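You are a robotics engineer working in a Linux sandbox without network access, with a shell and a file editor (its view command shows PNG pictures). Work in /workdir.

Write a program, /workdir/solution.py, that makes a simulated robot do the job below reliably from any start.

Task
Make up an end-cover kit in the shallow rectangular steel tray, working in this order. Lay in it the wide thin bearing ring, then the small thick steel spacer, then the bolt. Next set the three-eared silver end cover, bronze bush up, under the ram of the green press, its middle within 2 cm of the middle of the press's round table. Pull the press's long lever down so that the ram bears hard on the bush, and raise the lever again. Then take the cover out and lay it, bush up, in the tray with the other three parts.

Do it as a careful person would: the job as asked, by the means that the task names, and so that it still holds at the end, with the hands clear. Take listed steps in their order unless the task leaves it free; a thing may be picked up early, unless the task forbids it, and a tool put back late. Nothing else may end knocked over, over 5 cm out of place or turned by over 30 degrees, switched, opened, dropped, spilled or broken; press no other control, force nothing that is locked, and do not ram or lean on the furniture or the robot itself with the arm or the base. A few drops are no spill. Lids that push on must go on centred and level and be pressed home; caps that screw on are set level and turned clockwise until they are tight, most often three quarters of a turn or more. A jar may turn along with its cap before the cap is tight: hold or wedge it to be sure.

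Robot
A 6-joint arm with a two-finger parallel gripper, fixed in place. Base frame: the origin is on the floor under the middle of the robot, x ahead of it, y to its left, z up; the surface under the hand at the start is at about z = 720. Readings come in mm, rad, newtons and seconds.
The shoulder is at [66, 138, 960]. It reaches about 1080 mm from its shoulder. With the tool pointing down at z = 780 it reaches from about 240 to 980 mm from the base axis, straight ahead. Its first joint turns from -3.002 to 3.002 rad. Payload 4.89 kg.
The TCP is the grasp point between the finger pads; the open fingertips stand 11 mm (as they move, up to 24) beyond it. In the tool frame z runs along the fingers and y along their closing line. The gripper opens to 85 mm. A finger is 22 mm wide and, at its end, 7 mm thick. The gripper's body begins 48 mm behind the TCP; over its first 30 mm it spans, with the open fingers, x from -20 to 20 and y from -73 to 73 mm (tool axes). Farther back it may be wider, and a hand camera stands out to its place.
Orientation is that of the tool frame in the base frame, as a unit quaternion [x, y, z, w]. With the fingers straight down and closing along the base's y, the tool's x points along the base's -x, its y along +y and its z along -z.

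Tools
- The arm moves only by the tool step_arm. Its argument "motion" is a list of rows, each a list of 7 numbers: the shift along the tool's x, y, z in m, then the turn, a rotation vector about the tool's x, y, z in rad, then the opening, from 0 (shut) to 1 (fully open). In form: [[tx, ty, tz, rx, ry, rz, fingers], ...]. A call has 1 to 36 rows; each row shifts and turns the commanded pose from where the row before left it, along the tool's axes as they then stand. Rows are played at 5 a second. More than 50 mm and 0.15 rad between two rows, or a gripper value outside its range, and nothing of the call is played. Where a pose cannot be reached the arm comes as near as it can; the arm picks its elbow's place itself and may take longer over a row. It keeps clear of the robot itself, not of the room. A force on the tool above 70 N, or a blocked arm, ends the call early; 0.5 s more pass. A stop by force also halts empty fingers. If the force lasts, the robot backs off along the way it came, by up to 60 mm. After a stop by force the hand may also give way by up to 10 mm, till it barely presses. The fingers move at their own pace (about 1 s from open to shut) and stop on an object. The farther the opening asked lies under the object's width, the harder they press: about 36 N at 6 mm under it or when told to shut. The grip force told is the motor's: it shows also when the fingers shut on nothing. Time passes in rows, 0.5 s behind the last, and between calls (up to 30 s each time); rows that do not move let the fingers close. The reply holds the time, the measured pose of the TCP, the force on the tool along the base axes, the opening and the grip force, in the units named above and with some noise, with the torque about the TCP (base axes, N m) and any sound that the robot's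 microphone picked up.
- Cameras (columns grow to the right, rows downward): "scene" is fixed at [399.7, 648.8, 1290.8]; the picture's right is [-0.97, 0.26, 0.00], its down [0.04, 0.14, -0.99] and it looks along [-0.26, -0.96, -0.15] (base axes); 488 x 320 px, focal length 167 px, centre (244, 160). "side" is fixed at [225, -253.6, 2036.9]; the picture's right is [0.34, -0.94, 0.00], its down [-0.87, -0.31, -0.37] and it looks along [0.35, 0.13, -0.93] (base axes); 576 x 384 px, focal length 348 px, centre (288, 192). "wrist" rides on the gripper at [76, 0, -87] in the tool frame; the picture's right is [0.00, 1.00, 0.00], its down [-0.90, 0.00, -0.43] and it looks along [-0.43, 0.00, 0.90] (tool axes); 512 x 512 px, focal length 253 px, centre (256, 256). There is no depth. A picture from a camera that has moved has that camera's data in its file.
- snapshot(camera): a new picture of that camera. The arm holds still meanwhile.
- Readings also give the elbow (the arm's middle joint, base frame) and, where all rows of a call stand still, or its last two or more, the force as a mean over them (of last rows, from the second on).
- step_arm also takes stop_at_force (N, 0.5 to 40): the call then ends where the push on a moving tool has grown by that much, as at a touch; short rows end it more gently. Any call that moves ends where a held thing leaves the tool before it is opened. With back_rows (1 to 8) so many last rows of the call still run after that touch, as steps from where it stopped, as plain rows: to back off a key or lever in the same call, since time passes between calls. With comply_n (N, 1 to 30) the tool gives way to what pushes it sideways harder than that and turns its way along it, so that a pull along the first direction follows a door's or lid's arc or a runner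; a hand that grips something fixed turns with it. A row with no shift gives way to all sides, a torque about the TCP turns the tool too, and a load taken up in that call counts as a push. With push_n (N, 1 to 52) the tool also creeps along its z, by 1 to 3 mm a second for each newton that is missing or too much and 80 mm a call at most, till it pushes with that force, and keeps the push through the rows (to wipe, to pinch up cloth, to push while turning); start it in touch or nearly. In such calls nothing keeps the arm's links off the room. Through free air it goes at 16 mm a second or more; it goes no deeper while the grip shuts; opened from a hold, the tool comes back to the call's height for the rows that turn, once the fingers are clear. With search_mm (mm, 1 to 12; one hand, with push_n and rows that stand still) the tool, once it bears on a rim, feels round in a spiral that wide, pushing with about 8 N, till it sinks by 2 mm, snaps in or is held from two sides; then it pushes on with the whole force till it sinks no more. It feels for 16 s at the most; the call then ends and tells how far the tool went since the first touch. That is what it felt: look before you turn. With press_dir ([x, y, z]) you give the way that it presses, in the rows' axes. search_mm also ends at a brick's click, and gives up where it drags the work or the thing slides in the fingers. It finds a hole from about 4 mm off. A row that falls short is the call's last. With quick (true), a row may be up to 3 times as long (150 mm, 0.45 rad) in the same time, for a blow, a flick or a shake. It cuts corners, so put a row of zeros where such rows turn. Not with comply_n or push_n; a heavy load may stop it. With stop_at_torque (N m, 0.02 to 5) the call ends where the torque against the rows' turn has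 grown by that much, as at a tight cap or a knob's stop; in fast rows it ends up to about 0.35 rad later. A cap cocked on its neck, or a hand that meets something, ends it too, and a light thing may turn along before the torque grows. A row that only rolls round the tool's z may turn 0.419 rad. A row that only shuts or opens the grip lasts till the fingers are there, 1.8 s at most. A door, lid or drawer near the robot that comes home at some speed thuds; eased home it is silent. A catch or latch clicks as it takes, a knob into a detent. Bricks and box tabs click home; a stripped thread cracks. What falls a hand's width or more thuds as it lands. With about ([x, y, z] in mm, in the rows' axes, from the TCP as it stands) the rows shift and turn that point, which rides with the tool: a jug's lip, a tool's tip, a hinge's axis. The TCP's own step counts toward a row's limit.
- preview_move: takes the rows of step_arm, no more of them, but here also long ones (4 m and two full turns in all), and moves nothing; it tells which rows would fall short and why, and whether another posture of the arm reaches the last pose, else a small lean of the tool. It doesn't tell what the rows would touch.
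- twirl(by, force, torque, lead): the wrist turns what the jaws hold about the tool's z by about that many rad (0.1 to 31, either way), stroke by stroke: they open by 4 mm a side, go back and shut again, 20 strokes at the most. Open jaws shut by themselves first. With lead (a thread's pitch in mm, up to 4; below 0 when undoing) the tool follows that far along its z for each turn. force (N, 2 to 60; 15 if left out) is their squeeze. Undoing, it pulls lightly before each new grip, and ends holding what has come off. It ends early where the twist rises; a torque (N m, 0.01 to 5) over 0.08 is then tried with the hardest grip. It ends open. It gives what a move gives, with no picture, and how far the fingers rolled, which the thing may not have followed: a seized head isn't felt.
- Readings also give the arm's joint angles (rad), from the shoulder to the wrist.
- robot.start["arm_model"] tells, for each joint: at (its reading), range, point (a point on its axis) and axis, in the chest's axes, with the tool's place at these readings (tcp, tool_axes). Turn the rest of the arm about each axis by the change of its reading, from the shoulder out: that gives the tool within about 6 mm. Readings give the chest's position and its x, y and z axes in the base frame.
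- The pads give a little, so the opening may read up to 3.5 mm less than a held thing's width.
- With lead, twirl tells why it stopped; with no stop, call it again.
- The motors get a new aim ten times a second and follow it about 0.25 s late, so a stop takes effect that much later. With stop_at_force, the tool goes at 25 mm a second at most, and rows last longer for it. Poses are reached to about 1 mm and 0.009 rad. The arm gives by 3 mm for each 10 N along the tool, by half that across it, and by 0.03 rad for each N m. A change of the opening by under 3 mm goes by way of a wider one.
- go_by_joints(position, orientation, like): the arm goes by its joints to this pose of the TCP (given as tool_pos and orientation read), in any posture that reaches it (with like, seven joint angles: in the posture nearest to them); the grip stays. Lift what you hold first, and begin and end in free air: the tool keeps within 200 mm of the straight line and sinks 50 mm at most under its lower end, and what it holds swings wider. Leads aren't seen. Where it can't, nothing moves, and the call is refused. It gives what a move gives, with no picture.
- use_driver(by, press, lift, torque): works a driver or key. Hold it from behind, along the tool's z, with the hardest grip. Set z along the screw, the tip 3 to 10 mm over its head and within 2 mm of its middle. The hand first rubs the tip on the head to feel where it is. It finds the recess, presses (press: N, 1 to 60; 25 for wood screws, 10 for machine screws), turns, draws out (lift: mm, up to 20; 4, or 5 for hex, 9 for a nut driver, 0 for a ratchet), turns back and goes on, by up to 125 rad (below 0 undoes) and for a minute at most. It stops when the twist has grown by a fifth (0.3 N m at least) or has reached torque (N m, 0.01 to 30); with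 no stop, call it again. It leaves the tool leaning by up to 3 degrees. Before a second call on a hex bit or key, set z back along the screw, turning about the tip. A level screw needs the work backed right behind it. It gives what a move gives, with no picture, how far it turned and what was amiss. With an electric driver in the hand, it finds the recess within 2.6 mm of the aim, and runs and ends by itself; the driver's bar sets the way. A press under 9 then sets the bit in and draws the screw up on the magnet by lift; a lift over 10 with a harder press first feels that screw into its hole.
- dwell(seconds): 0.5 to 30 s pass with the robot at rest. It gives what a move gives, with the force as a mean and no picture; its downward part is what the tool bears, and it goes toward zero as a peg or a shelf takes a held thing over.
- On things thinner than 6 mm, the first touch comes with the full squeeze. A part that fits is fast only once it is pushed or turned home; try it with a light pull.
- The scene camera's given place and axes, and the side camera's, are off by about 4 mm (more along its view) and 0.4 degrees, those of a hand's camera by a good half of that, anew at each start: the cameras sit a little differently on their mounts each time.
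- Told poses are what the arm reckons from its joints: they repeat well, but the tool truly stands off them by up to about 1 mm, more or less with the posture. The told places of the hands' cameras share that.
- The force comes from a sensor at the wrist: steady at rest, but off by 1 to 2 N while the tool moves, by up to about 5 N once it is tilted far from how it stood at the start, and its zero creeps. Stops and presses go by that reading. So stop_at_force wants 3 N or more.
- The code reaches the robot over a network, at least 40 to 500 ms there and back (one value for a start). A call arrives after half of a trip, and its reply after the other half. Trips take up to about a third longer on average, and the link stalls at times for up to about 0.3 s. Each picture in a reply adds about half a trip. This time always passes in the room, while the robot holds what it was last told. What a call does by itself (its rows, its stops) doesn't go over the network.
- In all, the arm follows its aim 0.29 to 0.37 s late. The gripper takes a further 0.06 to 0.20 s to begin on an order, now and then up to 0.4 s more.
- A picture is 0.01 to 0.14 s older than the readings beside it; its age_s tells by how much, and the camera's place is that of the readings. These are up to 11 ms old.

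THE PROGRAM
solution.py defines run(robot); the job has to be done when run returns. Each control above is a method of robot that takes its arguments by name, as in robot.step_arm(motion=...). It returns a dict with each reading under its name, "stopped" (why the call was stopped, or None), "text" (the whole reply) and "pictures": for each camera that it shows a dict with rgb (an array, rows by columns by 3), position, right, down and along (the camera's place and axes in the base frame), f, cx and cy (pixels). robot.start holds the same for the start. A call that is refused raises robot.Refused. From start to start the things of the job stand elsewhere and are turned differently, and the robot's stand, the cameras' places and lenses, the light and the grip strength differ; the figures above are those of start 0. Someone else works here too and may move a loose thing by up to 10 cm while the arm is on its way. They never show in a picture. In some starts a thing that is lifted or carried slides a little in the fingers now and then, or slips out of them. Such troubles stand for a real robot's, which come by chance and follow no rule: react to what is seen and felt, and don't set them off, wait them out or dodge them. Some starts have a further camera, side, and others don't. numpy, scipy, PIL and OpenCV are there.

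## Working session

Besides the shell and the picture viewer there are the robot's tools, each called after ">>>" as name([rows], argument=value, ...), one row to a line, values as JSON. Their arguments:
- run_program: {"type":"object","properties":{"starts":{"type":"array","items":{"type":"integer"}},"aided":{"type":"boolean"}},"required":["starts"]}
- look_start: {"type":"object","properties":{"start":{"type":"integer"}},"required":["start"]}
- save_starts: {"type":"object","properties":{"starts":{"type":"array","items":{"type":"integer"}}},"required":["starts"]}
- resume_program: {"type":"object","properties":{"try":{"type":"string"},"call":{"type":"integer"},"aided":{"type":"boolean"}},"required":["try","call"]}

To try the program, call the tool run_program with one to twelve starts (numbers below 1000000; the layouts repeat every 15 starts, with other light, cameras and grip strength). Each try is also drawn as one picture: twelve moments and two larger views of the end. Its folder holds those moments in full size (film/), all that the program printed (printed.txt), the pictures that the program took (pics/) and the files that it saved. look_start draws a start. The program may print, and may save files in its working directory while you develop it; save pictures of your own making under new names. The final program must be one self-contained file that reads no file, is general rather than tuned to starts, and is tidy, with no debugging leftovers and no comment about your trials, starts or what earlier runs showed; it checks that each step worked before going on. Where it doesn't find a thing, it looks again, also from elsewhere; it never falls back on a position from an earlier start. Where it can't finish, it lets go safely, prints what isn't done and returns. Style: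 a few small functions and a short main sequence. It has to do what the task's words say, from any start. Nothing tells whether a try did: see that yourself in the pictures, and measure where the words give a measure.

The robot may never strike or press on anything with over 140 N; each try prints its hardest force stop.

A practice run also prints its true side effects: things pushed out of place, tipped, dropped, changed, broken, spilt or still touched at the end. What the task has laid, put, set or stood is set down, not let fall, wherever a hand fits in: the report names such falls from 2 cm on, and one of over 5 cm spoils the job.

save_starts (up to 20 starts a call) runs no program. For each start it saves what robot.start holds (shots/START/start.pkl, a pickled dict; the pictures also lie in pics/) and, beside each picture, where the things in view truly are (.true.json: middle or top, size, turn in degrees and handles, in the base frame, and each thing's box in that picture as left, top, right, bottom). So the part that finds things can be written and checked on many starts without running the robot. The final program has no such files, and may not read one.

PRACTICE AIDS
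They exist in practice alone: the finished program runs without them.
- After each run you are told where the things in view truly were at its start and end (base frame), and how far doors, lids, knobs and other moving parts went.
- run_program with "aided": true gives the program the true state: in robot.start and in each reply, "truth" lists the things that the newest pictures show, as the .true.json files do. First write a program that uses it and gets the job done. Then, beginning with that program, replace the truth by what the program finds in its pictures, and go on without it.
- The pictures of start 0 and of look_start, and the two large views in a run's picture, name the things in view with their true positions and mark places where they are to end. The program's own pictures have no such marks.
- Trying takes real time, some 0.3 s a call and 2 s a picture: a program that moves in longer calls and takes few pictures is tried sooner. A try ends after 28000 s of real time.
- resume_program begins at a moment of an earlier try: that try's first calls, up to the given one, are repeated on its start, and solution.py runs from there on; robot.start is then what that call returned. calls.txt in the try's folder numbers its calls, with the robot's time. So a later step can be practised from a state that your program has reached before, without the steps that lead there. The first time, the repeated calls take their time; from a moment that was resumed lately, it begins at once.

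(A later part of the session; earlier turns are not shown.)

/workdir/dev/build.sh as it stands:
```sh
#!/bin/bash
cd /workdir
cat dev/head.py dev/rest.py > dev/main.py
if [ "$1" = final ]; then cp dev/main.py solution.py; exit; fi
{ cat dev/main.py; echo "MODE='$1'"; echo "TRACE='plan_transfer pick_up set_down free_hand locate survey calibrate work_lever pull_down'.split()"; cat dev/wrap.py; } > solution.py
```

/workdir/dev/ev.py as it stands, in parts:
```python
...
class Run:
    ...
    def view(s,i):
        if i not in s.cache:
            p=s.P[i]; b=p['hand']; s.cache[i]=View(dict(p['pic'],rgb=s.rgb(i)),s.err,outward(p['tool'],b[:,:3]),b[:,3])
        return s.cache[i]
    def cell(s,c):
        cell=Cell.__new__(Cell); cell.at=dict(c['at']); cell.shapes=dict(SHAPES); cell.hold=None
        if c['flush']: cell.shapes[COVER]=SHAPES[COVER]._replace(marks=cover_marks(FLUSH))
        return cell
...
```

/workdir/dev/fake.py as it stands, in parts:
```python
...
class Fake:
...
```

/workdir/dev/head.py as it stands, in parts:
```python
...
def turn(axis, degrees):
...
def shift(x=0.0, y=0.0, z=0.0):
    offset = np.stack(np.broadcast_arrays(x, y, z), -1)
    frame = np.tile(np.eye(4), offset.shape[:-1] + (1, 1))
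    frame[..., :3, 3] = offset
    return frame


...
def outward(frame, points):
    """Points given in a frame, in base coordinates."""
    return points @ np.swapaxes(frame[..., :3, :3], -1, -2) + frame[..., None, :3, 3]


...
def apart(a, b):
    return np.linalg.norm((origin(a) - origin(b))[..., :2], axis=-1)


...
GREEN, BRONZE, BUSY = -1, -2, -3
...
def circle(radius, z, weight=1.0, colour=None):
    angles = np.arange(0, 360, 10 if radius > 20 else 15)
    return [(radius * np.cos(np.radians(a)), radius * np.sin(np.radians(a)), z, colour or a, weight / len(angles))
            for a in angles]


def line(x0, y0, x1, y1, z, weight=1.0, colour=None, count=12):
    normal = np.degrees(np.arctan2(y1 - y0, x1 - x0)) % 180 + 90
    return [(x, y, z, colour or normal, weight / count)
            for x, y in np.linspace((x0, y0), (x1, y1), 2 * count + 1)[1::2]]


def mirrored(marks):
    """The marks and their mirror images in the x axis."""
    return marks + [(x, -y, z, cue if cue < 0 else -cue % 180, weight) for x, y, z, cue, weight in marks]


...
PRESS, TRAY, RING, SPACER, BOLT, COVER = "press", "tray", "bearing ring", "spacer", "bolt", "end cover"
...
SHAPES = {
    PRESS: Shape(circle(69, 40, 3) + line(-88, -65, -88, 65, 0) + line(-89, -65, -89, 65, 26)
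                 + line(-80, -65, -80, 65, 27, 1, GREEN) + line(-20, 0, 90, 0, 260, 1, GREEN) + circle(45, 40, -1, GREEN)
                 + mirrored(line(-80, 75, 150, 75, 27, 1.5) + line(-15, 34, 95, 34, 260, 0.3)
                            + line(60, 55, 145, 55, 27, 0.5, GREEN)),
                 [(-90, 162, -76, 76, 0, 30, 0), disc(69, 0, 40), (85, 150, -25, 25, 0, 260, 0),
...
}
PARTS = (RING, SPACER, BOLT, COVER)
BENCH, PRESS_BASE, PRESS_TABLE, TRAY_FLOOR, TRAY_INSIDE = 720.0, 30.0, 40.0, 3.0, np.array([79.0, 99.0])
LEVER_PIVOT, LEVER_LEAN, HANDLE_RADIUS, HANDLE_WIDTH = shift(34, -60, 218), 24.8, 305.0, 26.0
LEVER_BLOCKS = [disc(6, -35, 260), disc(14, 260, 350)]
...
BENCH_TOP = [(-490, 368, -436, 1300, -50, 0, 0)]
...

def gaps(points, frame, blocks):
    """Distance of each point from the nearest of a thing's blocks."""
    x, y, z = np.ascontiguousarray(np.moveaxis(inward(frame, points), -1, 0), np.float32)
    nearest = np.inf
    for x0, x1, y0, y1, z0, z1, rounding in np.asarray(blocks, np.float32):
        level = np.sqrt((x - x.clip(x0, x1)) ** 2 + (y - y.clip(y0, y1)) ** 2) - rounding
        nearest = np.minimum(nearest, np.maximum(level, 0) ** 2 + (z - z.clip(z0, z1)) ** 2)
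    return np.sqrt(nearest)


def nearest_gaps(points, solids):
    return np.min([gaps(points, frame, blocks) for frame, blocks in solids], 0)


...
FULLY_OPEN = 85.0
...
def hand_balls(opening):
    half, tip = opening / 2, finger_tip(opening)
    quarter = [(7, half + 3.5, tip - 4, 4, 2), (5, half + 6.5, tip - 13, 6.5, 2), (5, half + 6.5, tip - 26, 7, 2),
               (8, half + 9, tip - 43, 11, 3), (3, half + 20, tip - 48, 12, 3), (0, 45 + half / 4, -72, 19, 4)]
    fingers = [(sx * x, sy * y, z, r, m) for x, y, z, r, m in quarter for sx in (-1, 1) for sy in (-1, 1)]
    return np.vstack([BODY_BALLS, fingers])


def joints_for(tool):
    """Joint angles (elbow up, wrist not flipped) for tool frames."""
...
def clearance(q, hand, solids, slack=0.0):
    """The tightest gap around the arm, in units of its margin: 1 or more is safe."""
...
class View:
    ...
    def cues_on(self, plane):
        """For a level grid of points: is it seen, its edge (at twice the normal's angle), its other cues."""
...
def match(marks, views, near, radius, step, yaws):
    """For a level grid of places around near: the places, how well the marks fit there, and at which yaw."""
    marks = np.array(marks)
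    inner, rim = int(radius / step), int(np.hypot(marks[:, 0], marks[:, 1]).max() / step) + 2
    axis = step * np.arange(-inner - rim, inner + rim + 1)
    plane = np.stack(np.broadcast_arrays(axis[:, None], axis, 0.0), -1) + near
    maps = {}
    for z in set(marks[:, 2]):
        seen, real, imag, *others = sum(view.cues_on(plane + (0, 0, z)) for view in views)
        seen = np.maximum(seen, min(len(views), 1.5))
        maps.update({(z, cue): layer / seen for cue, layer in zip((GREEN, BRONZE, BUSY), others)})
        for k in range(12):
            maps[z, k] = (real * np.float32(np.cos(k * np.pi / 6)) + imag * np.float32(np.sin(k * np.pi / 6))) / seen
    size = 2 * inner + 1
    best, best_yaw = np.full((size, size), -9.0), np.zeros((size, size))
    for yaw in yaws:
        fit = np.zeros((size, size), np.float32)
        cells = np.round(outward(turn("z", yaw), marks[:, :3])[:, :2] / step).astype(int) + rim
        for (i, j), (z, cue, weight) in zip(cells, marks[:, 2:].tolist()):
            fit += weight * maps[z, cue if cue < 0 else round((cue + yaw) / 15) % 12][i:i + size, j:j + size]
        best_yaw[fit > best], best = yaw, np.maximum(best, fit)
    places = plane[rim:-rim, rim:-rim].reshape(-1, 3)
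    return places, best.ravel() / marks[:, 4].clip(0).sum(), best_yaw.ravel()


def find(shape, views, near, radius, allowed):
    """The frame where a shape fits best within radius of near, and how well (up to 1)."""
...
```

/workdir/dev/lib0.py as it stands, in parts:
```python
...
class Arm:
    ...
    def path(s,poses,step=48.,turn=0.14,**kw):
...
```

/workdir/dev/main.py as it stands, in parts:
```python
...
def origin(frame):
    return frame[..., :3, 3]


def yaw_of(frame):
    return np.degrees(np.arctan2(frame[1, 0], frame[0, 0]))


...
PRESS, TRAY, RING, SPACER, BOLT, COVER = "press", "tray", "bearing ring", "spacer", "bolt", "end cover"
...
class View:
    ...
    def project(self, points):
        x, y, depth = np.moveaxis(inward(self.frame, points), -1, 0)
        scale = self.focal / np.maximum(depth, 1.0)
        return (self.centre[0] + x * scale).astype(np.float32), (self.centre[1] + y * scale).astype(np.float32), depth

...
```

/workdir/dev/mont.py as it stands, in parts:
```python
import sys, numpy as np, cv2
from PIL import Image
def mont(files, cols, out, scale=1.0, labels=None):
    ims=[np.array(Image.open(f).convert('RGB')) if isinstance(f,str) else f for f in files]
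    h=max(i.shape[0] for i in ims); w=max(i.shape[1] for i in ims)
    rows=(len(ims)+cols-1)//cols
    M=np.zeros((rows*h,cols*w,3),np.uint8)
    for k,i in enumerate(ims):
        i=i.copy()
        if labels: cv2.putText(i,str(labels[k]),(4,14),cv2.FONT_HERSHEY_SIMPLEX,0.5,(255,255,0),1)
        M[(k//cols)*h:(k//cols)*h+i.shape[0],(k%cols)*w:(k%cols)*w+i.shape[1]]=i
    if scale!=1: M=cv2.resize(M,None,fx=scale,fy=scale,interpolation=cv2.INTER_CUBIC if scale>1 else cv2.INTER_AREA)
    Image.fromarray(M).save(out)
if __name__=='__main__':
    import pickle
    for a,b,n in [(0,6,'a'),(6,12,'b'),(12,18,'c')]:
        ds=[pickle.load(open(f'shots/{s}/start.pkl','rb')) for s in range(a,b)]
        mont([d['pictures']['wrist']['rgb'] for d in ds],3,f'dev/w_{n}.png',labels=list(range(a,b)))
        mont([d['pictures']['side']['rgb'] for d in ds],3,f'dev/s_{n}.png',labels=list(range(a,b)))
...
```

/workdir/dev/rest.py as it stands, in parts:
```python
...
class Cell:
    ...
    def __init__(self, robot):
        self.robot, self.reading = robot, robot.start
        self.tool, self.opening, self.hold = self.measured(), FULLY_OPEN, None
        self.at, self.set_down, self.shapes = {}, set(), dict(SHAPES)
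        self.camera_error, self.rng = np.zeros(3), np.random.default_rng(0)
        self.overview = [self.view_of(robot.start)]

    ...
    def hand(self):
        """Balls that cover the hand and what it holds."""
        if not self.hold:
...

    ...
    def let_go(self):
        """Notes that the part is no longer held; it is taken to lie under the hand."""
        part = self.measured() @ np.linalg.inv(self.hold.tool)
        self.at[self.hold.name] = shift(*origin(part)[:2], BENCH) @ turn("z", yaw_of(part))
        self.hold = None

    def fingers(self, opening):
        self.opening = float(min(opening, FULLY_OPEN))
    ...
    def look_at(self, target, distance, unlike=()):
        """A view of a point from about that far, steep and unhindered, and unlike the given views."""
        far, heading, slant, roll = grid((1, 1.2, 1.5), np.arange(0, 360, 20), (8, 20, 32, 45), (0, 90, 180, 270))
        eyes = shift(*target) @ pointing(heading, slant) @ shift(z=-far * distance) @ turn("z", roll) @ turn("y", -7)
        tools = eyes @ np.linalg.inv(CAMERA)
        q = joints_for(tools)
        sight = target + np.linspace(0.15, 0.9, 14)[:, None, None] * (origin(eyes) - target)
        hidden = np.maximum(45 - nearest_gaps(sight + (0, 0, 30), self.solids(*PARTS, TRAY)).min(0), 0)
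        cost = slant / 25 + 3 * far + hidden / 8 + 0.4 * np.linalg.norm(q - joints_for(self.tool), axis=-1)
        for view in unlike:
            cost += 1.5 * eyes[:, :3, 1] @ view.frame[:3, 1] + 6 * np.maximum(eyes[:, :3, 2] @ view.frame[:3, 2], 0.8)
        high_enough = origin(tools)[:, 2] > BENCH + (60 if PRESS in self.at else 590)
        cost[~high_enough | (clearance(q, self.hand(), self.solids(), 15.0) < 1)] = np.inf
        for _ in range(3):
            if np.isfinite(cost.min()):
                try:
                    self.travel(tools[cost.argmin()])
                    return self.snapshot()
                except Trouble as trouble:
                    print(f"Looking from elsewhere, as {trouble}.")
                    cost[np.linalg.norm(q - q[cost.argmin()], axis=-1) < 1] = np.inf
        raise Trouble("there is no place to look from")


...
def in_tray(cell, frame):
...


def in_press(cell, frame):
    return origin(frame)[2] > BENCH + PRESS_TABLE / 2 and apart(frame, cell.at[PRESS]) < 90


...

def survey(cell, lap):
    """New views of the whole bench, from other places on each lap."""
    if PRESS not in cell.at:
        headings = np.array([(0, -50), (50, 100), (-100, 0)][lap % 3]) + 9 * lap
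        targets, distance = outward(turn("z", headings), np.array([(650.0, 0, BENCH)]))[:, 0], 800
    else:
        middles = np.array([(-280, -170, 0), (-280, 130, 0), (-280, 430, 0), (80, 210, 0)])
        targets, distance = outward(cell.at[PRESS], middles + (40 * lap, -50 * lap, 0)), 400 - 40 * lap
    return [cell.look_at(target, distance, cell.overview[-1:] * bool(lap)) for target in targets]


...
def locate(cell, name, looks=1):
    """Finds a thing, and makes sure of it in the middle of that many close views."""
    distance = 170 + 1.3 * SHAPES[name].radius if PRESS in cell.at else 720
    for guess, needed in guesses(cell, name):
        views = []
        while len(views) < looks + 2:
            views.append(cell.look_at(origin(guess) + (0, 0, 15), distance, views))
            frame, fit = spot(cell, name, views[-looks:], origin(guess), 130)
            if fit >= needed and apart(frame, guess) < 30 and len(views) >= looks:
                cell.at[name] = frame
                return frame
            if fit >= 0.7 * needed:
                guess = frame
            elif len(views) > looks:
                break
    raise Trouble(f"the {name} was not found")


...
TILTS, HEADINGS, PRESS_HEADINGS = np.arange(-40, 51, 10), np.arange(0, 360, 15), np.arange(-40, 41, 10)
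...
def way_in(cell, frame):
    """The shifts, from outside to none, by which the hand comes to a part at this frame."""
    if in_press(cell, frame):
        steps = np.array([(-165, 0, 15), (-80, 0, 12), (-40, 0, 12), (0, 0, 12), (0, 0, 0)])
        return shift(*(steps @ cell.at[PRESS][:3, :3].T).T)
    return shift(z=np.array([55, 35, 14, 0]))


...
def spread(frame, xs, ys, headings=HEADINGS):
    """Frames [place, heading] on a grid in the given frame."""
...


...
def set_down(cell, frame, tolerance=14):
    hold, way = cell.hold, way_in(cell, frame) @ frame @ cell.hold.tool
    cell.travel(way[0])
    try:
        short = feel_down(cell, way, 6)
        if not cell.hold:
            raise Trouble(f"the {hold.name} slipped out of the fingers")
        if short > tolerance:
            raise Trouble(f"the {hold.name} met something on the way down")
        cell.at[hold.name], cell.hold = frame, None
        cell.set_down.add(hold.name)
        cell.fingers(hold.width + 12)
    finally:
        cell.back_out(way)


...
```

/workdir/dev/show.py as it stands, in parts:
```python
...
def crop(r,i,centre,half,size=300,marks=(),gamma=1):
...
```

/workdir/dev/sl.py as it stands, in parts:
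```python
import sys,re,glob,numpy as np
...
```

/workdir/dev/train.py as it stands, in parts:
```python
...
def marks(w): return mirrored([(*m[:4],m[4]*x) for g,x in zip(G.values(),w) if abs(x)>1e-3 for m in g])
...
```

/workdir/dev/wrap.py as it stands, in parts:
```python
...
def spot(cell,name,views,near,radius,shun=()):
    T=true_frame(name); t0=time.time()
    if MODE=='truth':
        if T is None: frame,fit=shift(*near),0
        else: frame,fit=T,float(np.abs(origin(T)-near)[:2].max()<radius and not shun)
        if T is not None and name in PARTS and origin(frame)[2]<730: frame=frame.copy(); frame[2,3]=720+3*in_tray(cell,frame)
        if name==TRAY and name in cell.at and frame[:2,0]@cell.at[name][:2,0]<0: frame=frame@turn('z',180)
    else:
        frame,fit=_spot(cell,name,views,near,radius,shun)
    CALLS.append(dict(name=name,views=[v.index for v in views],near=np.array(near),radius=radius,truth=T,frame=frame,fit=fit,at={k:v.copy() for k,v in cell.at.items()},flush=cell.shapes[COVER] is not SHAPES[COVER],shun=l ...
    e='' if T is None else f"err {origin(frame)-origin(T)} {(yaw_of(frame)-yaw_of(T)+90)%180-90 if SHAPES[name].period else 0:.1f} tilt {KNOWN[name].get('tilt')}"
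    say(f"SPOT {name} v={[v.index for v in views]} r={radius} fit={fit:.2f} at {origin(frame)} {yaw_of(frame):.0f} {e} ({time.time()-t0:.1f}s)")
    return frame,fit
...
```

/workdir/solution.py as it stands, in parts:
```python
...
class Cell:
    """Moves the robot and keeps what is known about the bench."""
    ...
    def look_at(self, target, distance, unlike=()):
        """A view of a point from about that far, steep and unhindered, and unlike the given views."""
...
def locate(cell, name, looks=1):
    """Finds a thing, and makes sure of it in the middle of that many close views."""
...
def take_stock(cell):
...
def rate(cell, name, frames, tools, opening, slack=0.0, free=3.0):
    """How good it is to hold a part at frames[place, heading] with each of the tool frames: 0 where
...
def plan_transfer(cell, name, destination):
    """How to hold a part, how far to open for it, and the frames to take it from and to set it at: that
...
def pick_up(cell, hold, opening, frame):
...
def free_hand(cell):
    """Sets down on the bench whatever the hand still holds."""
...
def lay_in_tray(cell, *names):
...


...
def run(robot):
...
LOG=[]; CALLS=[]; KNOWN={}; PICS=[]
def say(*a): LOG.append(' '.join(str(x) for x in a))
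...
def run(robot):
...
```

```bash
cd /workdir; python3 dev/sl.py '012_*' | cut -c1-210; for s in 20 3 29; do echo == $s; grep -B4 -A1 "^! .*slipped" runs/012_start$s/log.txt | cut -c1-260 | grep -v "^--"; done; grep -A12 "slipped" runs/012_start20/log.txt | grep -A6 "locate spacer" | cut -c1-150
```

```text
012_start20 CAL [1.4 0.8 0. ] press n4 f0.50 e2.8/0.4 | cover n1 f0.74 e3.2 | tray n5 f0.53 e2.3/0.7 | bolt n1 f0.45 e2.3/3.9 | spacer n15 f0.23 e450.9 | ring n4 f0.72 e1.5 ['set_down the spacer slipped out of 
012_start21 CAL [-2.1 -2.2  0. ] press n4 f0.53 e4.3/0.5 | cover n11 f0.23 e3.2 | tray n13 f0.51 e3.9/1.3 | bolt n5 f0.39 e1.3/4.3 | spacer n5 f0.54 e1.1 | ring n5 f0.44 e2.0 []
012_start22 CAL [-1.6  2.6  0. ] press n4 f0.44 e1.7/0.5 | cover n11 f0.24 e3.2 | tray n14 f0.57 e3.2/0.8 | bolt n5 f0.40 e5.7/4.8 | spacer n8 f0.07 e73.8 | ring n5 f0.69 e1.0 ['pick_up the spacer is no longer 
012_start24 CAL [-0.4 -0.4  0. ] press n4 f0.48 e1.6/0.4 | cover n7 f0.25 e1.5 | tray n12 f0.60 e3.5/1.0 | bolt n6 f0.31 e4.2/4.5 | spacer n5 f0.56 e1.6 | ring n5 f0.67 e2.2 []
012_start29 CAL [ 1.5 -0.9  0. ] press n4 f0.51 e1.3/0.4 | cover n11 f0.37 e3.0 | tray n15 f0.61 e2.7/0.8 | bolt n5 f0.37 e5.1/3.0 | spacer n5 f0.62 e1.2 | ring n8 f0.06 e87.2 ['pick_up the bearing ring is no l
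012_start3 CAL [-1.4  0.2  0. ] press n4 f0.42 e4.0/3.1 | cover n10 f0.30 e3.7 | tray n14 f0.58 e3.4/1.3 | bolt n8 f0.34 e4.3/4.2 | spacer n5 f0.64 e1.1 | ring n5 f0.54 e1.2 ['set_down the bolt slipped out of t
012_start31 CAL [-1.   1.4  0. ] press n4 f0.51 e1.5/0.8 | cover n9 f0.26 e1.9 | tray n13 f0.61 e2.6/1.2 | bolt n5 f0.40 e2.4/4.8 | spacer n5 f0.68 e2.3 | ring n5 f0.76 e1.6 []
012_start34 CAL [1.4 0.1 0. ] press n4 f0.47 e4.4/0.0 | cover n10 f0.29 e3.5 | tray n13 f0.65 e1.9/0.4 | bolt n5 f0.35 e4.2/6.3 | spacer n5 f0.52 e2.1 | ring n5 f0.46 e1.3 []
== 20
  t=173.3 p=[362.5, -135.2, 747.5] e=[-0.5  0.2  0.9] F=[0.1, 0.5, 0.0] w=41.2 g=36.8
  t=175.4 p=[361.9, -135.0, 801.8] e=[-1.1  0.4  0.2] F=[0.3, 0.2, -1.9] w=41.2 g=36.8
> set_down
  t=177.8 p=[508.1, -230.1, 785.4] e=[-292.2   29.9  -19.2] F=[-0.1, 0.4, -1.2] w=0.0 g=20.8 stopped in row 9: the held thing left the tool; the commanded pose is now the measured one
!  set_down the spacer slipped out of the fingers
> free_hand
== 3
  t=210.4 p=[319.5, -323.3, 746.6] e=[-0.3  0.1 -0.2] F=[-0.5, -0.6, 0.2] w=9.6 g=36.3
  t=212.6 p=[319.4, -323.1, 801.8] e=[-0.4  0.3 -0. ] F=[0.6, -0.5, -0.7] w=9.6 g=36.8
> set_down
  t=215.1 p=[360.1, -471.9, 791.0] e=[-308.1  157.5  -13.8] F=[-0.2, 0.0, -0.4] w=0.0 g=28.0 stopped in row 9: the held thing left the tool; the commanded pose is now the measured one
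!  set_down the bolt slipped out of the fingers
> free_hand
  t=424.9 p=[437.1, -721.0, 791.2] e=[-0.   1.7 -0.4] F=[-0.4, -1.7, 1.5] w=75.1 g=0.0
  t=427.1 p=[437.2, -721.0, 791.3] e=[ 0.1  1.7 -0.3] F=[-0.1, -2.2, 1.4] w=53.9 g=36.3
  t=430.4 p=[384.0, -669.3, 804.2] e=[ 62.8 -64.1  -2.4] F=[-0.7, -1.2, 0.3] w=0.0 g=28.4 stopped in row 14: the held thing left the tool; the commanded pose is now the measured one
  t=432.9 p=[321.5, -604.9, 806.9] e=[0.3 0.3 0.3] F=[-0.4, -1.1, -0.4] w=0.0 g=30.0
!  pick_up the end cover slipped out of the fingers
> free_hand
== 29
  t=460.1 p=[724.2, -351.6, 792.1] e=[ 2.5 -0.6  0.5] F=[-0.5, -0.8, 2.8] w=53.6 g=30.6
  t=465.1 p=[560.8, -351.1, 806.5] e=[ 4.1 -0.1 -0.1] F=[-0.3, -0.4, 0.2] w=53.6 g=29.9
> set_down
  t=469.2 p=[528.4, -200.6, 806.6] e=[ 3.1 -0.4 -0. ] F=[0.9, -0.7, 3.3] w=0.0 g=23.1 stopped in row 13: the held thing left the tool; the commanded pose is now the measured one
!  set_down the end cover slipped out of the fingers
> free_hand
  t=496.4 p=[533.8, -209.6, 752.4] e=[ 0.3 -0.5  0.2] F=[0.2, -0.1, 0.5] w=54.0 g=30.5
  t=498.9 p=[534.1, -209.6, 807.7] e=[ 0.6 -0.5  0.5] F=[0.1, 0.2, -1.8] w=54.0 g=30.3
> set_down
  t=501.6 p=[699.5, -171.8, 799.8] e=[-179.3   -1.5  -10.4] F=[-0.2, 1.6, -0.7] w=0.0 g=23.1 stopped in row 9: the held thing left the tool; the commanded pose is now the measured one
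!  set_down the end cover slipped out of the fingers
> free_hand
> locate spacer
  t=185.4 p=[477.4, -241.5, 831.3] e=[-1.2  0.9  0.3] F=[0.5, 0.5, -0.5] w=0.0 g=20.7
SPOT spacer v=[27] r=130 fit=0.26 at [ 446.1 -194.6  720. ] 0 err [17.1 -1.6  8. ] 0.0 tilt 90 (0.0s)
  t=189.9 p=[513.4, -241.7, 835.4] e=[-0.1 -0.8 -0. ] F=[0.2, 0.0, -0.3] w=0.0 g=21.1
SPOT spacer v=[28] r=130 fit=0.23 at [ 435.1 -197.1  720. ] 0 err [ 6.1 -4.1  8. ] 0.0 tilt 90 (0.0s)
> survey 0
  t=194.3 p=[387.2, -580.0, 1011.9] e=[-2.9  1.4  1.4] F=[0.8, 0.0, -0.1] w=0.0 g=21.0
```

```bash
cd /workdir; export OMP_NUM_THREADS=1 OPENBLAS_NUM_THREADS=1; cat dev/ev.py | head -40; cat dev/show.py | head -30; ls runs/012_start20/pics | head -3; grep "SPOT end cover" runs/012_start{21,22,24,31,34}/log.txt | awk -F'fit=' '$2+0<0.42' | cut -c1-140
```

```text
import sys,glob,pickle,time,collections; sys.path.insert(0,'dev')
import numpy as np, cv2
from PIL import Image
import main as M
from main import *
np.set_printoptions(suppress=True,precision=1,linewidth=200)
class Run:
    def __init__(s,d):
        s.d=d; s.P,s.C=pickle.load(open(d+'/rec.pkl','rb')); s.F=sorted(glob.glob(d+'/pics/*_wrist.png')); assert len(s.F)==len(s.P),(len(s.F),len(s.P))
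        s.err=np.zeros(3); s.cache={}
    def rgb(s,i): return np.array(Image.open(s.F[i]).convert('RGB'))
    def view(s,i):
        if i not in s.cache:
            p=s.P[i]; b=p['hand']; s.cache[i]=View(dict(p['pic'],rgb=s.rgb(i)),s.err,outward(p['tool'],b[:,:3]),b[:,3])
        return s.cache[i]
    def cell(s,c):
        cell=Cell.__new__(Cell); cell.at=dict(c['at']); cell.shapes=dict(SHAPES); cell.hold=None
        if c['flush']: cell.shapes[COVER]=SHAPES[COVER]._replace(marks=cover_marks(FLUSH))
        return cell
    def spot(s,c,**k):
        c=dict(c,**k); return spot(s.cell(c),c['name'],[s.view(i) for i in c['views']],c['near'],c['radius'],c['shun'])
    def calibrate(s):
        cs=[c for c in s.C if c['radius']==15][-4:]; lhs=[];rhs=[]; middle=cs[0]['near']
        for c in cs:
            view=s.view(c['views'][0]); seen=origin(s.spot(c)[0])+(0,0,FLUSH)
            ray=(seen-origin(view.frame)); ray/=np.linalg.norm(ray); A=np.eye(3)-np.outer(ray,ray)
            lhs.append(A@np.hstack([np.eye(3),-view.frame[:3,:2]])); rhs.append(A@(seen-middle-(0,0,FLUSH)))
        lhs,rhs=np.vstack(lhs),np.concatenate(rhs)
        fix=np.linalg.solve(lhs.T@lhs+np.diag([0,0,.5,.03,.03]),lhs.T@rhs); s.err=np.array([fix[3],fix[4],0]); s.cache={}
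        return fix,abs(lhs@fix-rhs).max()
def kind(c):
    k={120:'close',130:'close',15:'cal',30:'near',110:'held',560:'survey',1200:'start'}.get(c['radius'],str(c['radius']))
    if c['name']==PRESS and k=='close' and PRESS not in c['at']: k='high'
    T=c['truth']
    if c['name'] in PARTS and T is not None:
        if T[2,3]>750: k+='P'
        elif TRAY in c['at'] and (abs(inward(c['at'][TRAY],origin(T))[:2])<TRAY_INSIDE).all(): k+='T'
    return k
def one(d):
    r=Run(d); cal=r.calibrate(); out=[]
from ev import *
from mont import mont
def crop(r,i,centre,half,size=300,marks=(),gamma=1):
    v=r.view(i); u,w,d=v.project(np.array([centre],float)); h=half*v.focal/d[0]; k=size/(2*h)
    A=np.array([[k,0,size/2-k*u[0]],[0,k,size/2-k*w[0]]]); im=cv2.warpAffine(r.rgb(i),A,(size,size),flags=cv2.INTER_CUBIC)
    im=((im/255.)**gamma*255).astype(np.uint8)
    for frame,mk,col in marks:
        mk=np.array(mk); a,b,_=v.project(outward(frame,mk[:,:3]))
        for x,y,m in zip(a,b,mk): cv2.circle(im,(int((k*x+A[0,2])*8),int((k*y+A[1,2])*8)),9,(col if m[3]>=0 else (0,255,255)) if m[4]>0 else (255,128,0),-1,cv2.LINE_AA,3)
    return im
000_scene.json
000_scene.png
000_side.json
runs/012_start21/log.txt:SPOT end cover v=[2, 3, 4, 5] r=560 fit=0.41 at [ 540.5 -116.8  720. ] 0 err [1.5 3.2 0. ] 0.0 tilt 0 (5.2s)
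runs/012_start21/log.txt:SPOT end cover v=[37] r=130 fit=0.30 at [ 729.9 -302.1  760. ] 0 err [ 0.9 -1.1  0. ] 0.0 tilt 0 (0.1s)
runs/012_start21/log.txt:SPOT end cover v=[38] r=130 fit=0.24 at [ 729.4 -301.6  760. ] 0 err [ 0.4 -0.6  0. ] 0.0 tilt 0 (0.1s)
runs/012_start21/log.txt:SPOT end cover v=[39, 40, 41, 42] r=560 fit=0.27 at [ 727.3 -298.5  760. ] 0 err [-1.7  2.5  0. ] 0.0 tilt 0 (1.4s)
runs/012_start21/log.txt:SPOT end cover v=[43] r=130 fit=0.23 at [ 728.3 -301.   760. ] 0 err [-0.7 -0.   0. ] 0.0 tilt 0 (0.1s)
runs/012_start22/log.txt:SPOT end cover v=[41] r=130 fit=0.30 at [601.  630.6 760. ] 0 err [-1.   1.6  0. ] 0.0 tilt 0 (0.1s)
runs/012_start22/log.txt:SPOT end cover v=[42] r=130 fit=0.24 at [601.5 628.6 760. ] 0 err [-0.5 -0.4  0. ] 0.0 tilt 0 (0.1s)
runs/012_start22/log.txt:SPOT end cover v=[47] r=130 fit=0.25 at [602.2 629.1 760. ] 0 err [0.2 0.1 0. ] 0.0 tilt 0 (0.1s)
runs/012_start24/log.txt:SPOT end cover v=[37] r=130 fit=0.25 at [ 780.5 -249.6  760. ] 0 err [0.5 1.4 0. ] 0.0 tilt 0 (0.1s)
runs/012_start24/log.txt:SPOT end cover v=[38] r=130 fit=0.40 at [ 779.9 -250.8  760. ] 0 err [-0.1  0.2  0. ] 0.0 tilt 0 (0.1s)
runs/012_start31/log.txt:SPOT end cover v=[37] r=130 fit=0.26 at [ 730.  -399.2  760. ] 0 err [0.  0.8 0. ] 0.0 tilt 0 (0.1s)
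runs/012_start34/log.txt:SPOT end cover v=[37] r=130 fit=0.32 at [ 781.4 -350.8  760. ] 0 err [ 3.4 -0.8  0. ] 0.0 tilt 0 (0.1s)
runs/012_start34/log.txt:SPOT end cover v=[38] r=130 fit=0.29 at [ 778.4 -350.3  760. ] 0 err [ 0.4 -0.3  0. ] 0.0 tilt 0 (0.1s)
```

```bash
cd /workdir; export OMP_NUM_THREADS=1 OPENBLAS_NUM_THREADS=1; cat dev/mont.py; cat > /tmp/q.py <<'E'
import sys; sys.path.insert(0,'dev')
from show import *
ims=[]
for d,idx in (('012_start21',(37,38,43)),('012_start22',(41,42))):
    r=Run('runs/'+d)
    for i in idx:
        c=[c for c in r.C if c['views']==[i]][0]; T=c['truth']
        ims.append(crop(r,i,origin(T)+(0,0,15),80,240,[(T,r.cell(c).shapes[COVER].marks[::2],(255,0,0))] if i in(38,) else ()))
        v=r.view(i); ray=origin(T)-origin(v.frame); print(i,c['flush'],np.linalg.norm(ray).round(),np.degrees(np.arccos(-ray[2]/np.linalg.norm(ray))).round(),np.degrees(np.arctan2(ray[1],ray[0]))-yaw_of(c['at'][PRESS]))
r=Run('runs/012_start20'); T=r.C[-1]['truth']; print(T[:3,3],r.P[-1]['truth'][SPACER])
k=0
for i in range(27,len(r.P)):
    v=r.view(i); u,w,d=v.project(origin(T)[None])
    if d[0]<330 and 30<u[0]<480 and 30<w[0]<400 and k<5: ims.append(crop(r,i,origin(T)+(0,0,25),50,240)); k+=1; print(i,d)
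while len(ims)<10: ims.append(0*ims[0])
Image.fromarray(np.vstack([np.hstack(ims[:5]),np.hstack(ims[5:10])])).save('dev/a.png')
E
timeout 100 python3 /tmp/q.py
```

```text
import sys, numpy as np, cv2
from PIL import Image
def mont(files, cols, out, scale=1.0, labels=None):
    ims=[np.array(Image.open(f).convert('RGB')) if isinstance(f,str) else f for f in files]
    h=max(i.shape[0] for i in ims); w=max(i.shape[1] for i in ims)
    rows=(len(ims)+cols-1)//cols
    M=np.zeros((rows*h,cols*w,3),np.uint8)
    for k,i in enumerate(ims):
        i=i.copy()
        if labels: cv2.putText(i,str(labels[k]),(4,14),cv2.FONT_HERSHEY_SIMPLEX,0.5,(255,255,0),1)
        M[(k//cols)*h:(k//cols)*h+i.shape[0],(k%cols)*w:(k%cols)*w+i.shape[1]]=i
    if scale!=1: M=cv2.resize(M,None,fx=scale,fy=scale,interpolation=cv2.INTER_CUBIC if scale>1 else cv2.INTER_AREA)
    Image.fromarray(M).save(out)
if __name__=='__main__':
    import pickle
    for a,b,n in [(0,6,'a'),(6,12,'b'),(12,18,'c')]:
        ds=[pickle.load(open(f'shots/{s}/start.pkl','rb')) for s in range(a,b)]
        mont([d['pictures']['wrist']['rgb'] for d in ds],3,f'dev/w_{n}.png',labels=list(range(a,b)))
        mont([d['pictures']['side']['rgb'] for d in ds],3,f'dev/s_{n}.png',labels=list(range(a,b)))
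        mont([d['pictures']['scene']['rgb'] for d in ds],3,f'dev/c_{n}.png',labels=list(range(a,b)))
37 True 368.0 31.0 0.21940992096986506
38 True 251.0 19.0 -99.75061079850082
43 True 251.0 19.0 -97.13098195155538
41 True 372.0 30.0 9.805614790204615
42 True 254.0 19.0 -109.92209349560181
[ 429. -193.  712.] {'name': 'steel spacer', 'centre': [429.0, -193.0, 739.0], 'size': [42.0, 42.0, 18.0], 'yaw': -173.0, 'tilt': 90, 'foot_top_z': [712.0, 767.0]}
27 [234.5]
28 [184.2]
36 [222.3]
37 [220.1]
42 [219.1]
```

View /workdir/dev/a.png

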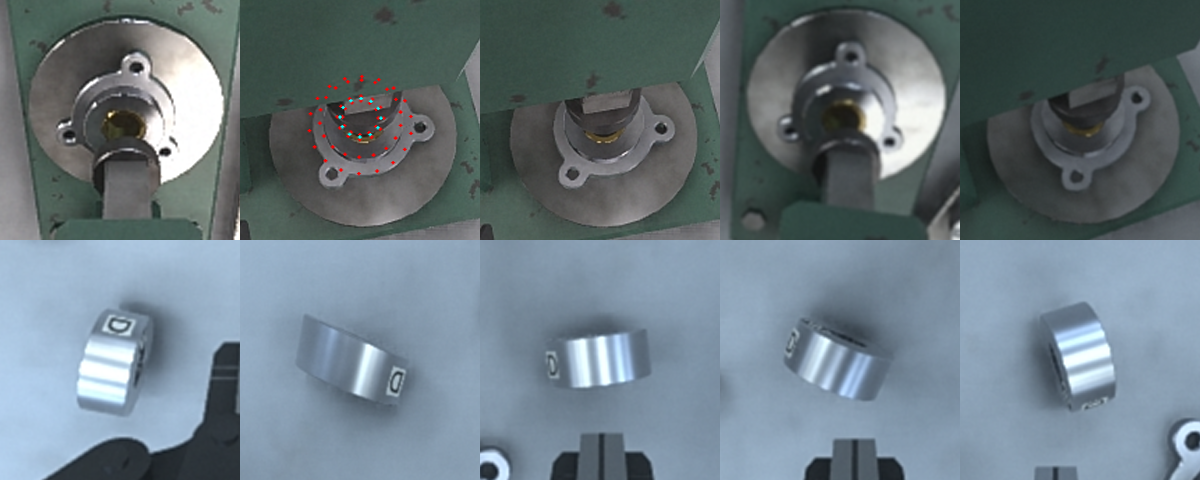

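```bash
cd /workdir; export OMP_NUM_THREADS=1 OPENBLAS_NUM_THREADS=1; cp dev/head.py dev/head_v2.py; cp dev/rest.py dev/rest_v2.py; python3 - <<'E'
s=open('dev/head.py').read()
s=s.replace('''def gaps(points, frame, blocks):''','''def tipped(shape, tilt):
    """The shape of a part that leans on something or stands on its rim, and the part's frame in that shape's."""
    radius, thickness = shape.radius, shape.blocks[0][5]
    pose = shift(z=radius * abs(np.sin(np.radians(tilt)))) @ turn("y", tilt)
    marks = np.array(shape.marks)
    normals = np.radians(marks[:, 3])
    marks[:, :3] = outward(pose, marks[:, :3])
    marks[:, 3] = np.where(normals < 0, marks[:, 3], np.degrees(np.arctan(np.tan(normals) * pose[0, 0])) % 180)
    if tilt == 90:
        arc = [(x, radius * np.sin(a), radius * (1 + np.cos(a)), 0, 0.1)
               for a in np.radians(np.arange(5, 60, 7)) for x in (0, thickness)]
        stripes = [(x, y, z, 90, 0.02) for _, y, z, *_ in arc[::2] for x in (5, thickness - 5)]
        marks = np.array(mirrored(arc + stripes + line(1, radius, thickness - 1, radius, radius, 0.7, count=6)
                                  + line(0, radius + 6, 0, radius + 20, radius, -0.4, count=4)
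                                  + line(thickness, radius + 6, thickness, radius + 20, radius, -0.4, count=4)))
    marks[:, 2] = 3 * np.round(marks[:, 2] / 3)
    return shape._replace(marks=marks, period=360), pose


def gaps(points, frame, blocks):''')
a=s.index("    maps = {}\n"); b=s.index("    places = plane[rim:-rim")
s=s[:a]+'''    maps = {}
    for z in set(marks[:, 2]):
        seen, *layers = sum(view.cues_on(plane + (0, 0, z)) for view in views)
        maps[z] = dict(zip(("real", "imag", GREEN, BRONZE, BUSY), layers / np.maximum(seen, min(len(views), 1.5))))
    size = 2 * inner + 1
    best, best_yaw = np.full((size, size), -9.0), np.zeros((size, size))
    for yaw in yaws:
        fit = np.zeros((size, size), np.float32)
        cells = np.round(outward(turn("z", yaw), marks[:, :3])[:, :2] / step).astype(int) + rim
        for (i, j), (z, cue, weight) in zip(cells, marks[:, 2:].tolist()):
            twice = 2 * np.radians(cue + yaw)
            for layer, share in [(cue, 1)] if cue < 0 else [("real", np.cos(twice)), ("imag", np.sin(twice))]:
                cv2.scaleAdd(maps[z][layer][i:i + size, j:j + size], weight * share, fit, fit)
        best_yaw[fit > best], best = yaw, np.maximum(best, fit)
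'''+s[b:]
s=s.replace('''PARTS = (RING, SPACER, BOLT, COVER)
''','''PARTS = (RING, SPACER, BOLT, COVER)
TUMBLES = {RING: (15, 30, 90), SPACER: (20, 40, 90), BOLT: (-25, 25), COVER: (12, 24, 36)}  # tilts after a fall
''')
open('dev/head.py','w').write(s)

s=open('dev/rest.py').read()
s=s.replace("self.at, self.set_down, self.shapes = {}, set(), dict(SHAPES)","self.at, self.shapes, self.set_down, self.fallen = {}, dict(SHAPES), set(), set()")
s=s.replace('''        self.hold = None

    def fingers''','''        self.fallen.add(self.hold.name)
        self.hold = None

    def fingers''')
s=s.replace('''        cell.set_down.add(hold.name)
''','''        cell.set_down.add(hold.name)
        cell.fallen.discard(hold.name)
''')
s=s.replace('''        sight = target + np.linspace(0.15, 0.9, 14)[:, None, None] * (origin(eyes) - target)
        hidden = np.maximum(45 - nearest_gaps(sight + (0, 0, 30), self.solids(*PARTS, TRAY)).min(0), 0)
        cost = slant / 25 + 3 * far + hidden / 8 + 0.4 * np.linalg.norm(q - joints_for(self.tool), axis=-1)
''','''        patch = target + np.array(circle(18, 5)[::6] + circle(42, 5)[::4])[:, None, :3]
        sight = patch + np.linspace(0.1, 0.9, 24)[:, None, None, None] * (origin(eyes)[::4] - patch)
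        hidden = (nearest_gaps(sight, self.solids(*PARTS, TRAY)).min(0) < 6).mean(0).repeat(4)
        cost = slant / 25 + 3 * far + 10 * hidden + 0.4 * np.linalg.norm(q - joints_for(self.tool), axis=-1)
''')
s=s.replace("(8, 20, 32, 45), (0, 90, 180, 270))","(8, 20, 32, 44, 52), (0, 90, 180, 270))")
s=s.replace("(clearance(q, self.hand(), self.solids(), 15.0) < 1)","(clearance(q, hand_balls(FULLY_OPEN), self.solids(), 15.0) < 1)")
a=s.index("def spot("); b=s.index("def survey(")
s=s[:a]+'''def restings(cell, name, near, radius):
    """The ways that a thing may rest around near: its shape, its frame in that shape's, and the level."""
    shape, levels = cell.shapes[name], [0]
    if name in cell.fallen:
        levels += [17, PRESS_BASE, PRESS_TABLE]
    elif name in PARTS and apart(shift(*near), cell.at[PRESS]) < radius + 100:
        levels += [PRESS_BASE, PRESS_TABLE]
    tilts = TUMBLES[name] if name in cell.fallen else ()
    return [(shape, np.eye(4), level) for level in levels] + [(*tipped(shape, tilt), 0) for tilt in tilts]


def spot(cell, name, views, near, radius, shun=()):
    """Where a thing shows best in the views, on a free place around near, and how well."""
    def allowed(places):
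        free = np.linalg.norm(places[:, :2], axis=-1) < 1200
        for place in shun:
            free &= np.linalg.norm((places - origin(place))[:, :2], axis=-1) > 40
        if name != PRESS:
            solids = cell.solids(name, *PARTS if name == TRAY else ())
            free &= nearest_gaps(places, solids + [(cell.at[PRESS], BENCH_TOP)]) < 2
            free &= nearest_gaps(places + outward(pose, np.array([(0, 0, 8)])), solids) > (4 if pose[2, 2] == 1 else 0)
        return free

    found = []
    for shape, pose, level in restings(cell, name, near, radius):
        frame, fit = find(shape, views, np.array([*near[:2], BENCH + level]), radius, allowed)
        found.append((frame @ pose, fit * (1 if pose[2, 2] == 1 else 0.92)))
    frame, fit = max(found, key=lambda result: result[1])
    if name in cell.at and SHAPES[name].period == 180 and frame[:2, 0] @ cell.at[name][:2, 0] < 0:
        frame = frame @ turn("z", 180)
    on_tray_floor = name in PARTS and in_tray(cell, frame) and origin(frame)[2] == BENCH
    return shift(z=TRAY_FLOOR * on_tray_floor) @ frame, fit


'''+s[b:]
s=s.replace('''    distance = 170 + 1.3 * SHAPES[name].radius if PRESS in cell.at else 720
''','''    distance = 170 + 1.3 * SHAPES[name].radius if PRESS in cell.at else 720
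    looks = 3 if name in cell.fallen else looks
''')
s=s.replace('''            if fit >= needed and apart(frame, guess) < 30 and len(views) >= looks:
''','''            as_expected = name in cell.at and apart(frame, cell.at[name]) < 6
            if fit >= needed * (0.7 if as_expected else 1) and apart(frame, guess) < 30 and len(views) >= looks:
''')
s=s.replace('''    if in_press(cell, frame):
        picks = spread(shift(*origin(frame)), [0], [0], yaw_of(cell.at[PRESS]) + PRESS_HEADINGS)
''','''    if in_press(cell, frame):
        picks = spread(frame, [0], [0], yaw_of(cell.at[PRESS]) - yaw_of(frame) + PRESS_HEADINGS)
    if frame[2, 2] < 0.1:
        picks = np.hstack([picks, picks @ shift(z=SHAPES[name].blocks[0][5]) @ turn("x", 180)])
''')
s=s.replace("    return origin(frame)[2] > BENCH + PRESS_TABLE / 2 and apart(frame, cell.at[PRESS]) < 90","    return origin(frame)[2] > BENCH + PRESS_TABLE / 2 and apart(frame, cell.at[PRESS]) < 100")
open('dev/rest.py','w').write(s)
E
dev/build.sh truth; sed -i 's/cell.shapes=dict(SHAPES); cell.hold=None/cell.shapes=dict(SHAPES); cell.hold=None; cell.fallen=set(c.get("fallen",()))/' dev/ev.py; sed -i 's/shun=list(shun),held=/shun=list(shun),fallen=set(cell.fallen),known=dict(KNOWN.get(name,{})),held=/' dev/wrap.py; dev/build.sh truth
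cat > /tmp/q.py <<'E'
import sys; sys.path.insert(0,'dev')
from show import *
r=Run('runs/012_start20'); r.err=r.P[-1]['err']
cs=[c for c in r.C if c['name']==SPACER and c['views'][0]>=27]
for c in cs[:2]+[dict(cs[1],views=[27,28])]+cs[2:]:
    t=time.time(); f,fit=r.spot(c,fallen={SPACER},shun=()); mid=outward(f,np.array([(0,0,9)]))[0]
    print(c['views'],c['radius'],'old',round(c['fit'],2),'new',round(fit,2),mid-(429,-193,739),f[:3,2],round(time.time()-t,1),'near',np.linalg.norm((c['near']-(429,-193,739))[:2]).round())
E
timeout 500 python3 /tmp/q.py
```

```text
[27] 130 old 0.26 new 0.53 [10.6 -1.1  2. ] [-0.  1.  0.] 0.9 near 88.0
[28] 130 old 0.23 new 0.45 [ 5.4 -0.5  2. ] [ 0.1 -1.   0. ] 0.8 near 88.0
[27, 28] 130 old 0.23 new 0.43 [ 0.2 -1.5  2. ] [ 0.1 -1.   0. ] 1.0 near 88.0
[29, 30, 31, 32] 560 old 0.29 new 0.38 [5.8 0.3 2. ] [-0.  1.  0.] 6.4 near 263.0
[33] 130 old 0.23 new 0.3 [ 111.6 -505.1    2. ] [ 1.  -0.2  0. ] 0.8 near 439.0
[34] 130 old 0.31 new 0.31 [ 237.3 -370.3  -10. ] [0. 0. 1.] 0.9 near 439.0
[35] 130 old 0.26 new 0.44 [ 228.9 -376.7    2. ] [-0. -1.  0.] 0.8 near 440.0
[29, 30, 31, 32] 560 old 0.23 new 0.38 [5.8 0.3 2. ] [-0.  1.  0.] 6.3 near 263.0
[36] 130 old 0.3 new 0.5 [6.9 0.3 2. ] [ 0.1 -1.   0. ] 0.9 near 11.0
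[37] 130 old 0.27 new 0.44 [-0.3 -1.3  2. ] [-0.1  1.   0. ] 0.8 near 11.0
[29, 30, 31, 32] 560 old 0.21 new 0.38 [5.8 0.3 2. ] [-0.  1.  0.] 6.9 near 263.0
[38, 39, 40, 41] 560 old 0.28 new 0.33 [-0.4 -2.5  2. ] [-0.1  1.   0. ] 13.5 near 263.0
[42] 130 old 0.29 new 0.53 [ 0.1 -1.1  2. ] [-0.1  1.   0. ] 0.8 near 10.0
[43] 130 old 0.26 new 0.45 [ 0.2 -0.5  2. ] [ 0.1 -1.   0. ] 0.9 near 3.0
[38, 39, 40, 41] 560 old 0.18 new 0.33 [-0.4 -2.5  2. ] [-0.1  1.   0. ] 13.1 near 263.0
[44, 45, 46, 47] 560 old 0.25 new 0.32 [-185.5   -3.8    2. ] [0.4 0.9 0. ] 9.7 near 263.0
[48] 130 old 0.24 new 0.41 [ 450.4 -155.6    2. ] [-1. -0.  0.] 0.7 near 448.0
[49] 130 old 0.28 new 0.38 [ 494.2 -106.1    2. ] [ 1.  -0.2  0. ] 0.7 near 448.0
[50] 130 old 0.35 new 0.36 [ 491.8 -104.     2. ] [ 1.  -0.1  0. ] 0.8 near 451.0
[44, 45, 46, 47] 560 old 0.19 new 0.32 [-185.5   -3.8    2. ] [0.4 0.9 0. ] 9.5 near 263.0
[51, 52, 53, 54] 560 old 0.19 new 0.29 [217.6 288.    2. ] [-1.   0.1  0. ] 16.5 near 263.0
```

```bash
cd /workdir; export OMP_NUM_THREADS=1 OPENBLAS_NUM_THREADS=1; cat > dev/tumble.py <<'E'

def _run(robot):
    cell=Cell(robot); rng=np.random.default_rng(int(abs(robot.start['pictures']['wrist']['rgb'][::9,::9].sum())))
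    take_stock(cell); t0=time.monotonic()
    def dest(kind):
        def d(cell,name,tools,width):
            if kind=='stand':
                P=spread(cell.at[PRESS],np.arange(-380,-180,45),np.arange(-130,320,55)); free=(nearest_gaps(origin(P),cell.solids(name))-SHAPES[name].radius)/25
                P=P@tipped(SHAPES[name],90)[1]@turn('z',rng.choice([0,180]))
                return P,rate(cell,name,P,tools,width+12,free=free)+rng.random((len(P),1,1))*.5*(rate(cell,name,P,tools,width+12,free=free)>0)
            off=rng.uniform(-.35,.35)*SHAPES[name].radius
            if kind=='rim':
                xy=[(s*(82+off),rng.uniform(-60,60)) for s in(-1,1)]+[(rng.uniform(-40,40),s*(102+off)) for s in(-1,1)]
                P=np.array([spread(cell.at[TRAY]@shift(z=45),[x],[y])[0] for x,y in xy])
            if kind=='base': P=spread(cell.at[PRESS]@shift(z=60),[-90+off],[rng.uniform(-60,60)])
            if kind=='part':
                P=np.array([spread(shift(*origin(cell.at[o]))@shift(z=50),[(SHAPES[o].radius+off)*rng.uniform(.4,.9)],[0])[0] for o in PARTS if o!=name and not in_press(cell,cell.at[o])])
            r=rate(cell,name,P,tools,width+12); return P,r*(1+.3*rng.random((len(P),1,1)))
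        return d
    for name,kind in PLAN_:
        if time.monotonic()-t0>700: break
        try:
            done=False
            for _ in range(3):
                locate(cell,name); d=dest(kind); got=[]
                hold,opening,source,target=plan_transfer(cell,name,lambda *a:(got.append(d(*a)),got[-1])[1])
                pick_up(cell,hold,opening,source); set_down(cell,target,30)
                if origin(target)[2]>730: done=True; break
            cell.set_down.discard(name); cell.fallen.add(name); cell.at[name]=shift(*(origin(target)[:2]+rng.uniform(-45,45,2)),BENCH)
            cell.fingers(0); cell.look_at(origin(target),260); k=KNOWN[name]
            say('SAB',name,kind,done,'tilt',k['tilt'],'centre',k['centre']); n0=len(LOG)
        except Trouble as e:
            say('SABFAIL',name,kind,e); free_hand(cell); continue
        try: lay_in_tray(cell,name); res='ok'
        except Trouble as e: res='FAILED '+str(e)
        say('RES',name,kind,'tilt',k['tilt'],'z',k['centre'][2],res,'end tilt',KNOWN[name]['tilt'],KNOWN[name]['centre'][2],'pics',sum(l.startswith('SPOT') for l in LOG[n0:]),[l[3:] for l in LOG[n0:] if l.startswith('!')][:4])
PLAN_=[(SPACER,'stand'),(RING,'stand'),(BOLT,'rim'),(COVER,'rim'),(RING,'rim'),(SPACER,'rim'),(COVER,'base'),(RING,'part'),(BOLT,'part')]
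E
cat > dev/mk_tumble.sh <<'E'
cd /workdir; dev/build.sh ${1:-vision}; cat dev/tumble.py >> solution.py
E
chmod +x dev/mk_tumble.sh; dev/mk_tumble.sh truth; cat > /tmp/q.py <<'E'
import sys,time; sys.path.insert(0,'dev'); sys.path.insert(0,'.')
import solution as S, fake
S.run(fake.Fake(0)); print('\n'.join(l for l in S.LOG if l[:3] in('SAB','RES')))
E
timeout 300 python3 /tmp/q.py | cut -c1-200
```

```text
SAB spacer stand True tilt 0 centre [np.float64(402.7942286340611), np.float64(-109.49999999999983), 729.0]
RES spacer stand tilt 0 z 729.0 ok end tilt 0 729.0 pics 7 []
SAB bearing ring stand True tilt 0 centre [np.float64(524.3431457505061), np.float64(-209.34314575050558), 728.0]
RES bearing ring stand tilt 0 z 728.0 ok end tilt 0 728.0 pics 7 []
SAB bolt rim True tilt 0 centre [np.float64(903.1691274556429), np.float64(-141.20736740383927), 768.5]
RES bolt rim tilt 0 z 768.5 ok end tilt 0 728.5 pics 7 []
SAB end cover rim True tilt 0 centre [np.float64(799.4211427659776), np.float64(-37.60740924581596), 770.0]
RES end cover rim tilt 0 z 770.0 ok end tilt 0 730.0 pics 7 []
SAB bearing ring rim True tilt 0 centre [np.float64(1017.0437061171972), np.float64(-74.2887236670621), 768.0]
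RES bearing ring rim tilt 0 z 768.0 ok end tilt 0 728.0 pics 7 []
SAB spacer rim True tilt 0 centre [np.float64(901.6137395095415), np.float64(24.27469966345527), 769.0]
RES spacer rim tilt 0 z 769.0 ok end tilt 0 729.0 pics 7 []
SAB end cover base True tilt 0 centre [np.float64(648.678002983616), np.float64(-190.5293851775685), 770.0]
RES end cover base tilt 0 z 770.0 ok end tilt 0 730.0 pics 7 []
SAB bearing ring part True tilt 0 centre [np.float64(980.1338034781231), np.float64(-74.40849871312254), 768.0]
RES bearing ring part tilt 0 z 768.0 ok end tilt 0 728.0 pics 7 []
SAB bolt part True tilt 0 centre [np.float64(881.8539530059222), np.float64(-87.12194355320821), 768.5]
RES bolt part tilt 0 z 768.5 ok end tilt 0 728.5 pics 7 []
```

```bash
cd /workdir; dev/mk_tumble.sh vision
```

```text
(no output)
```

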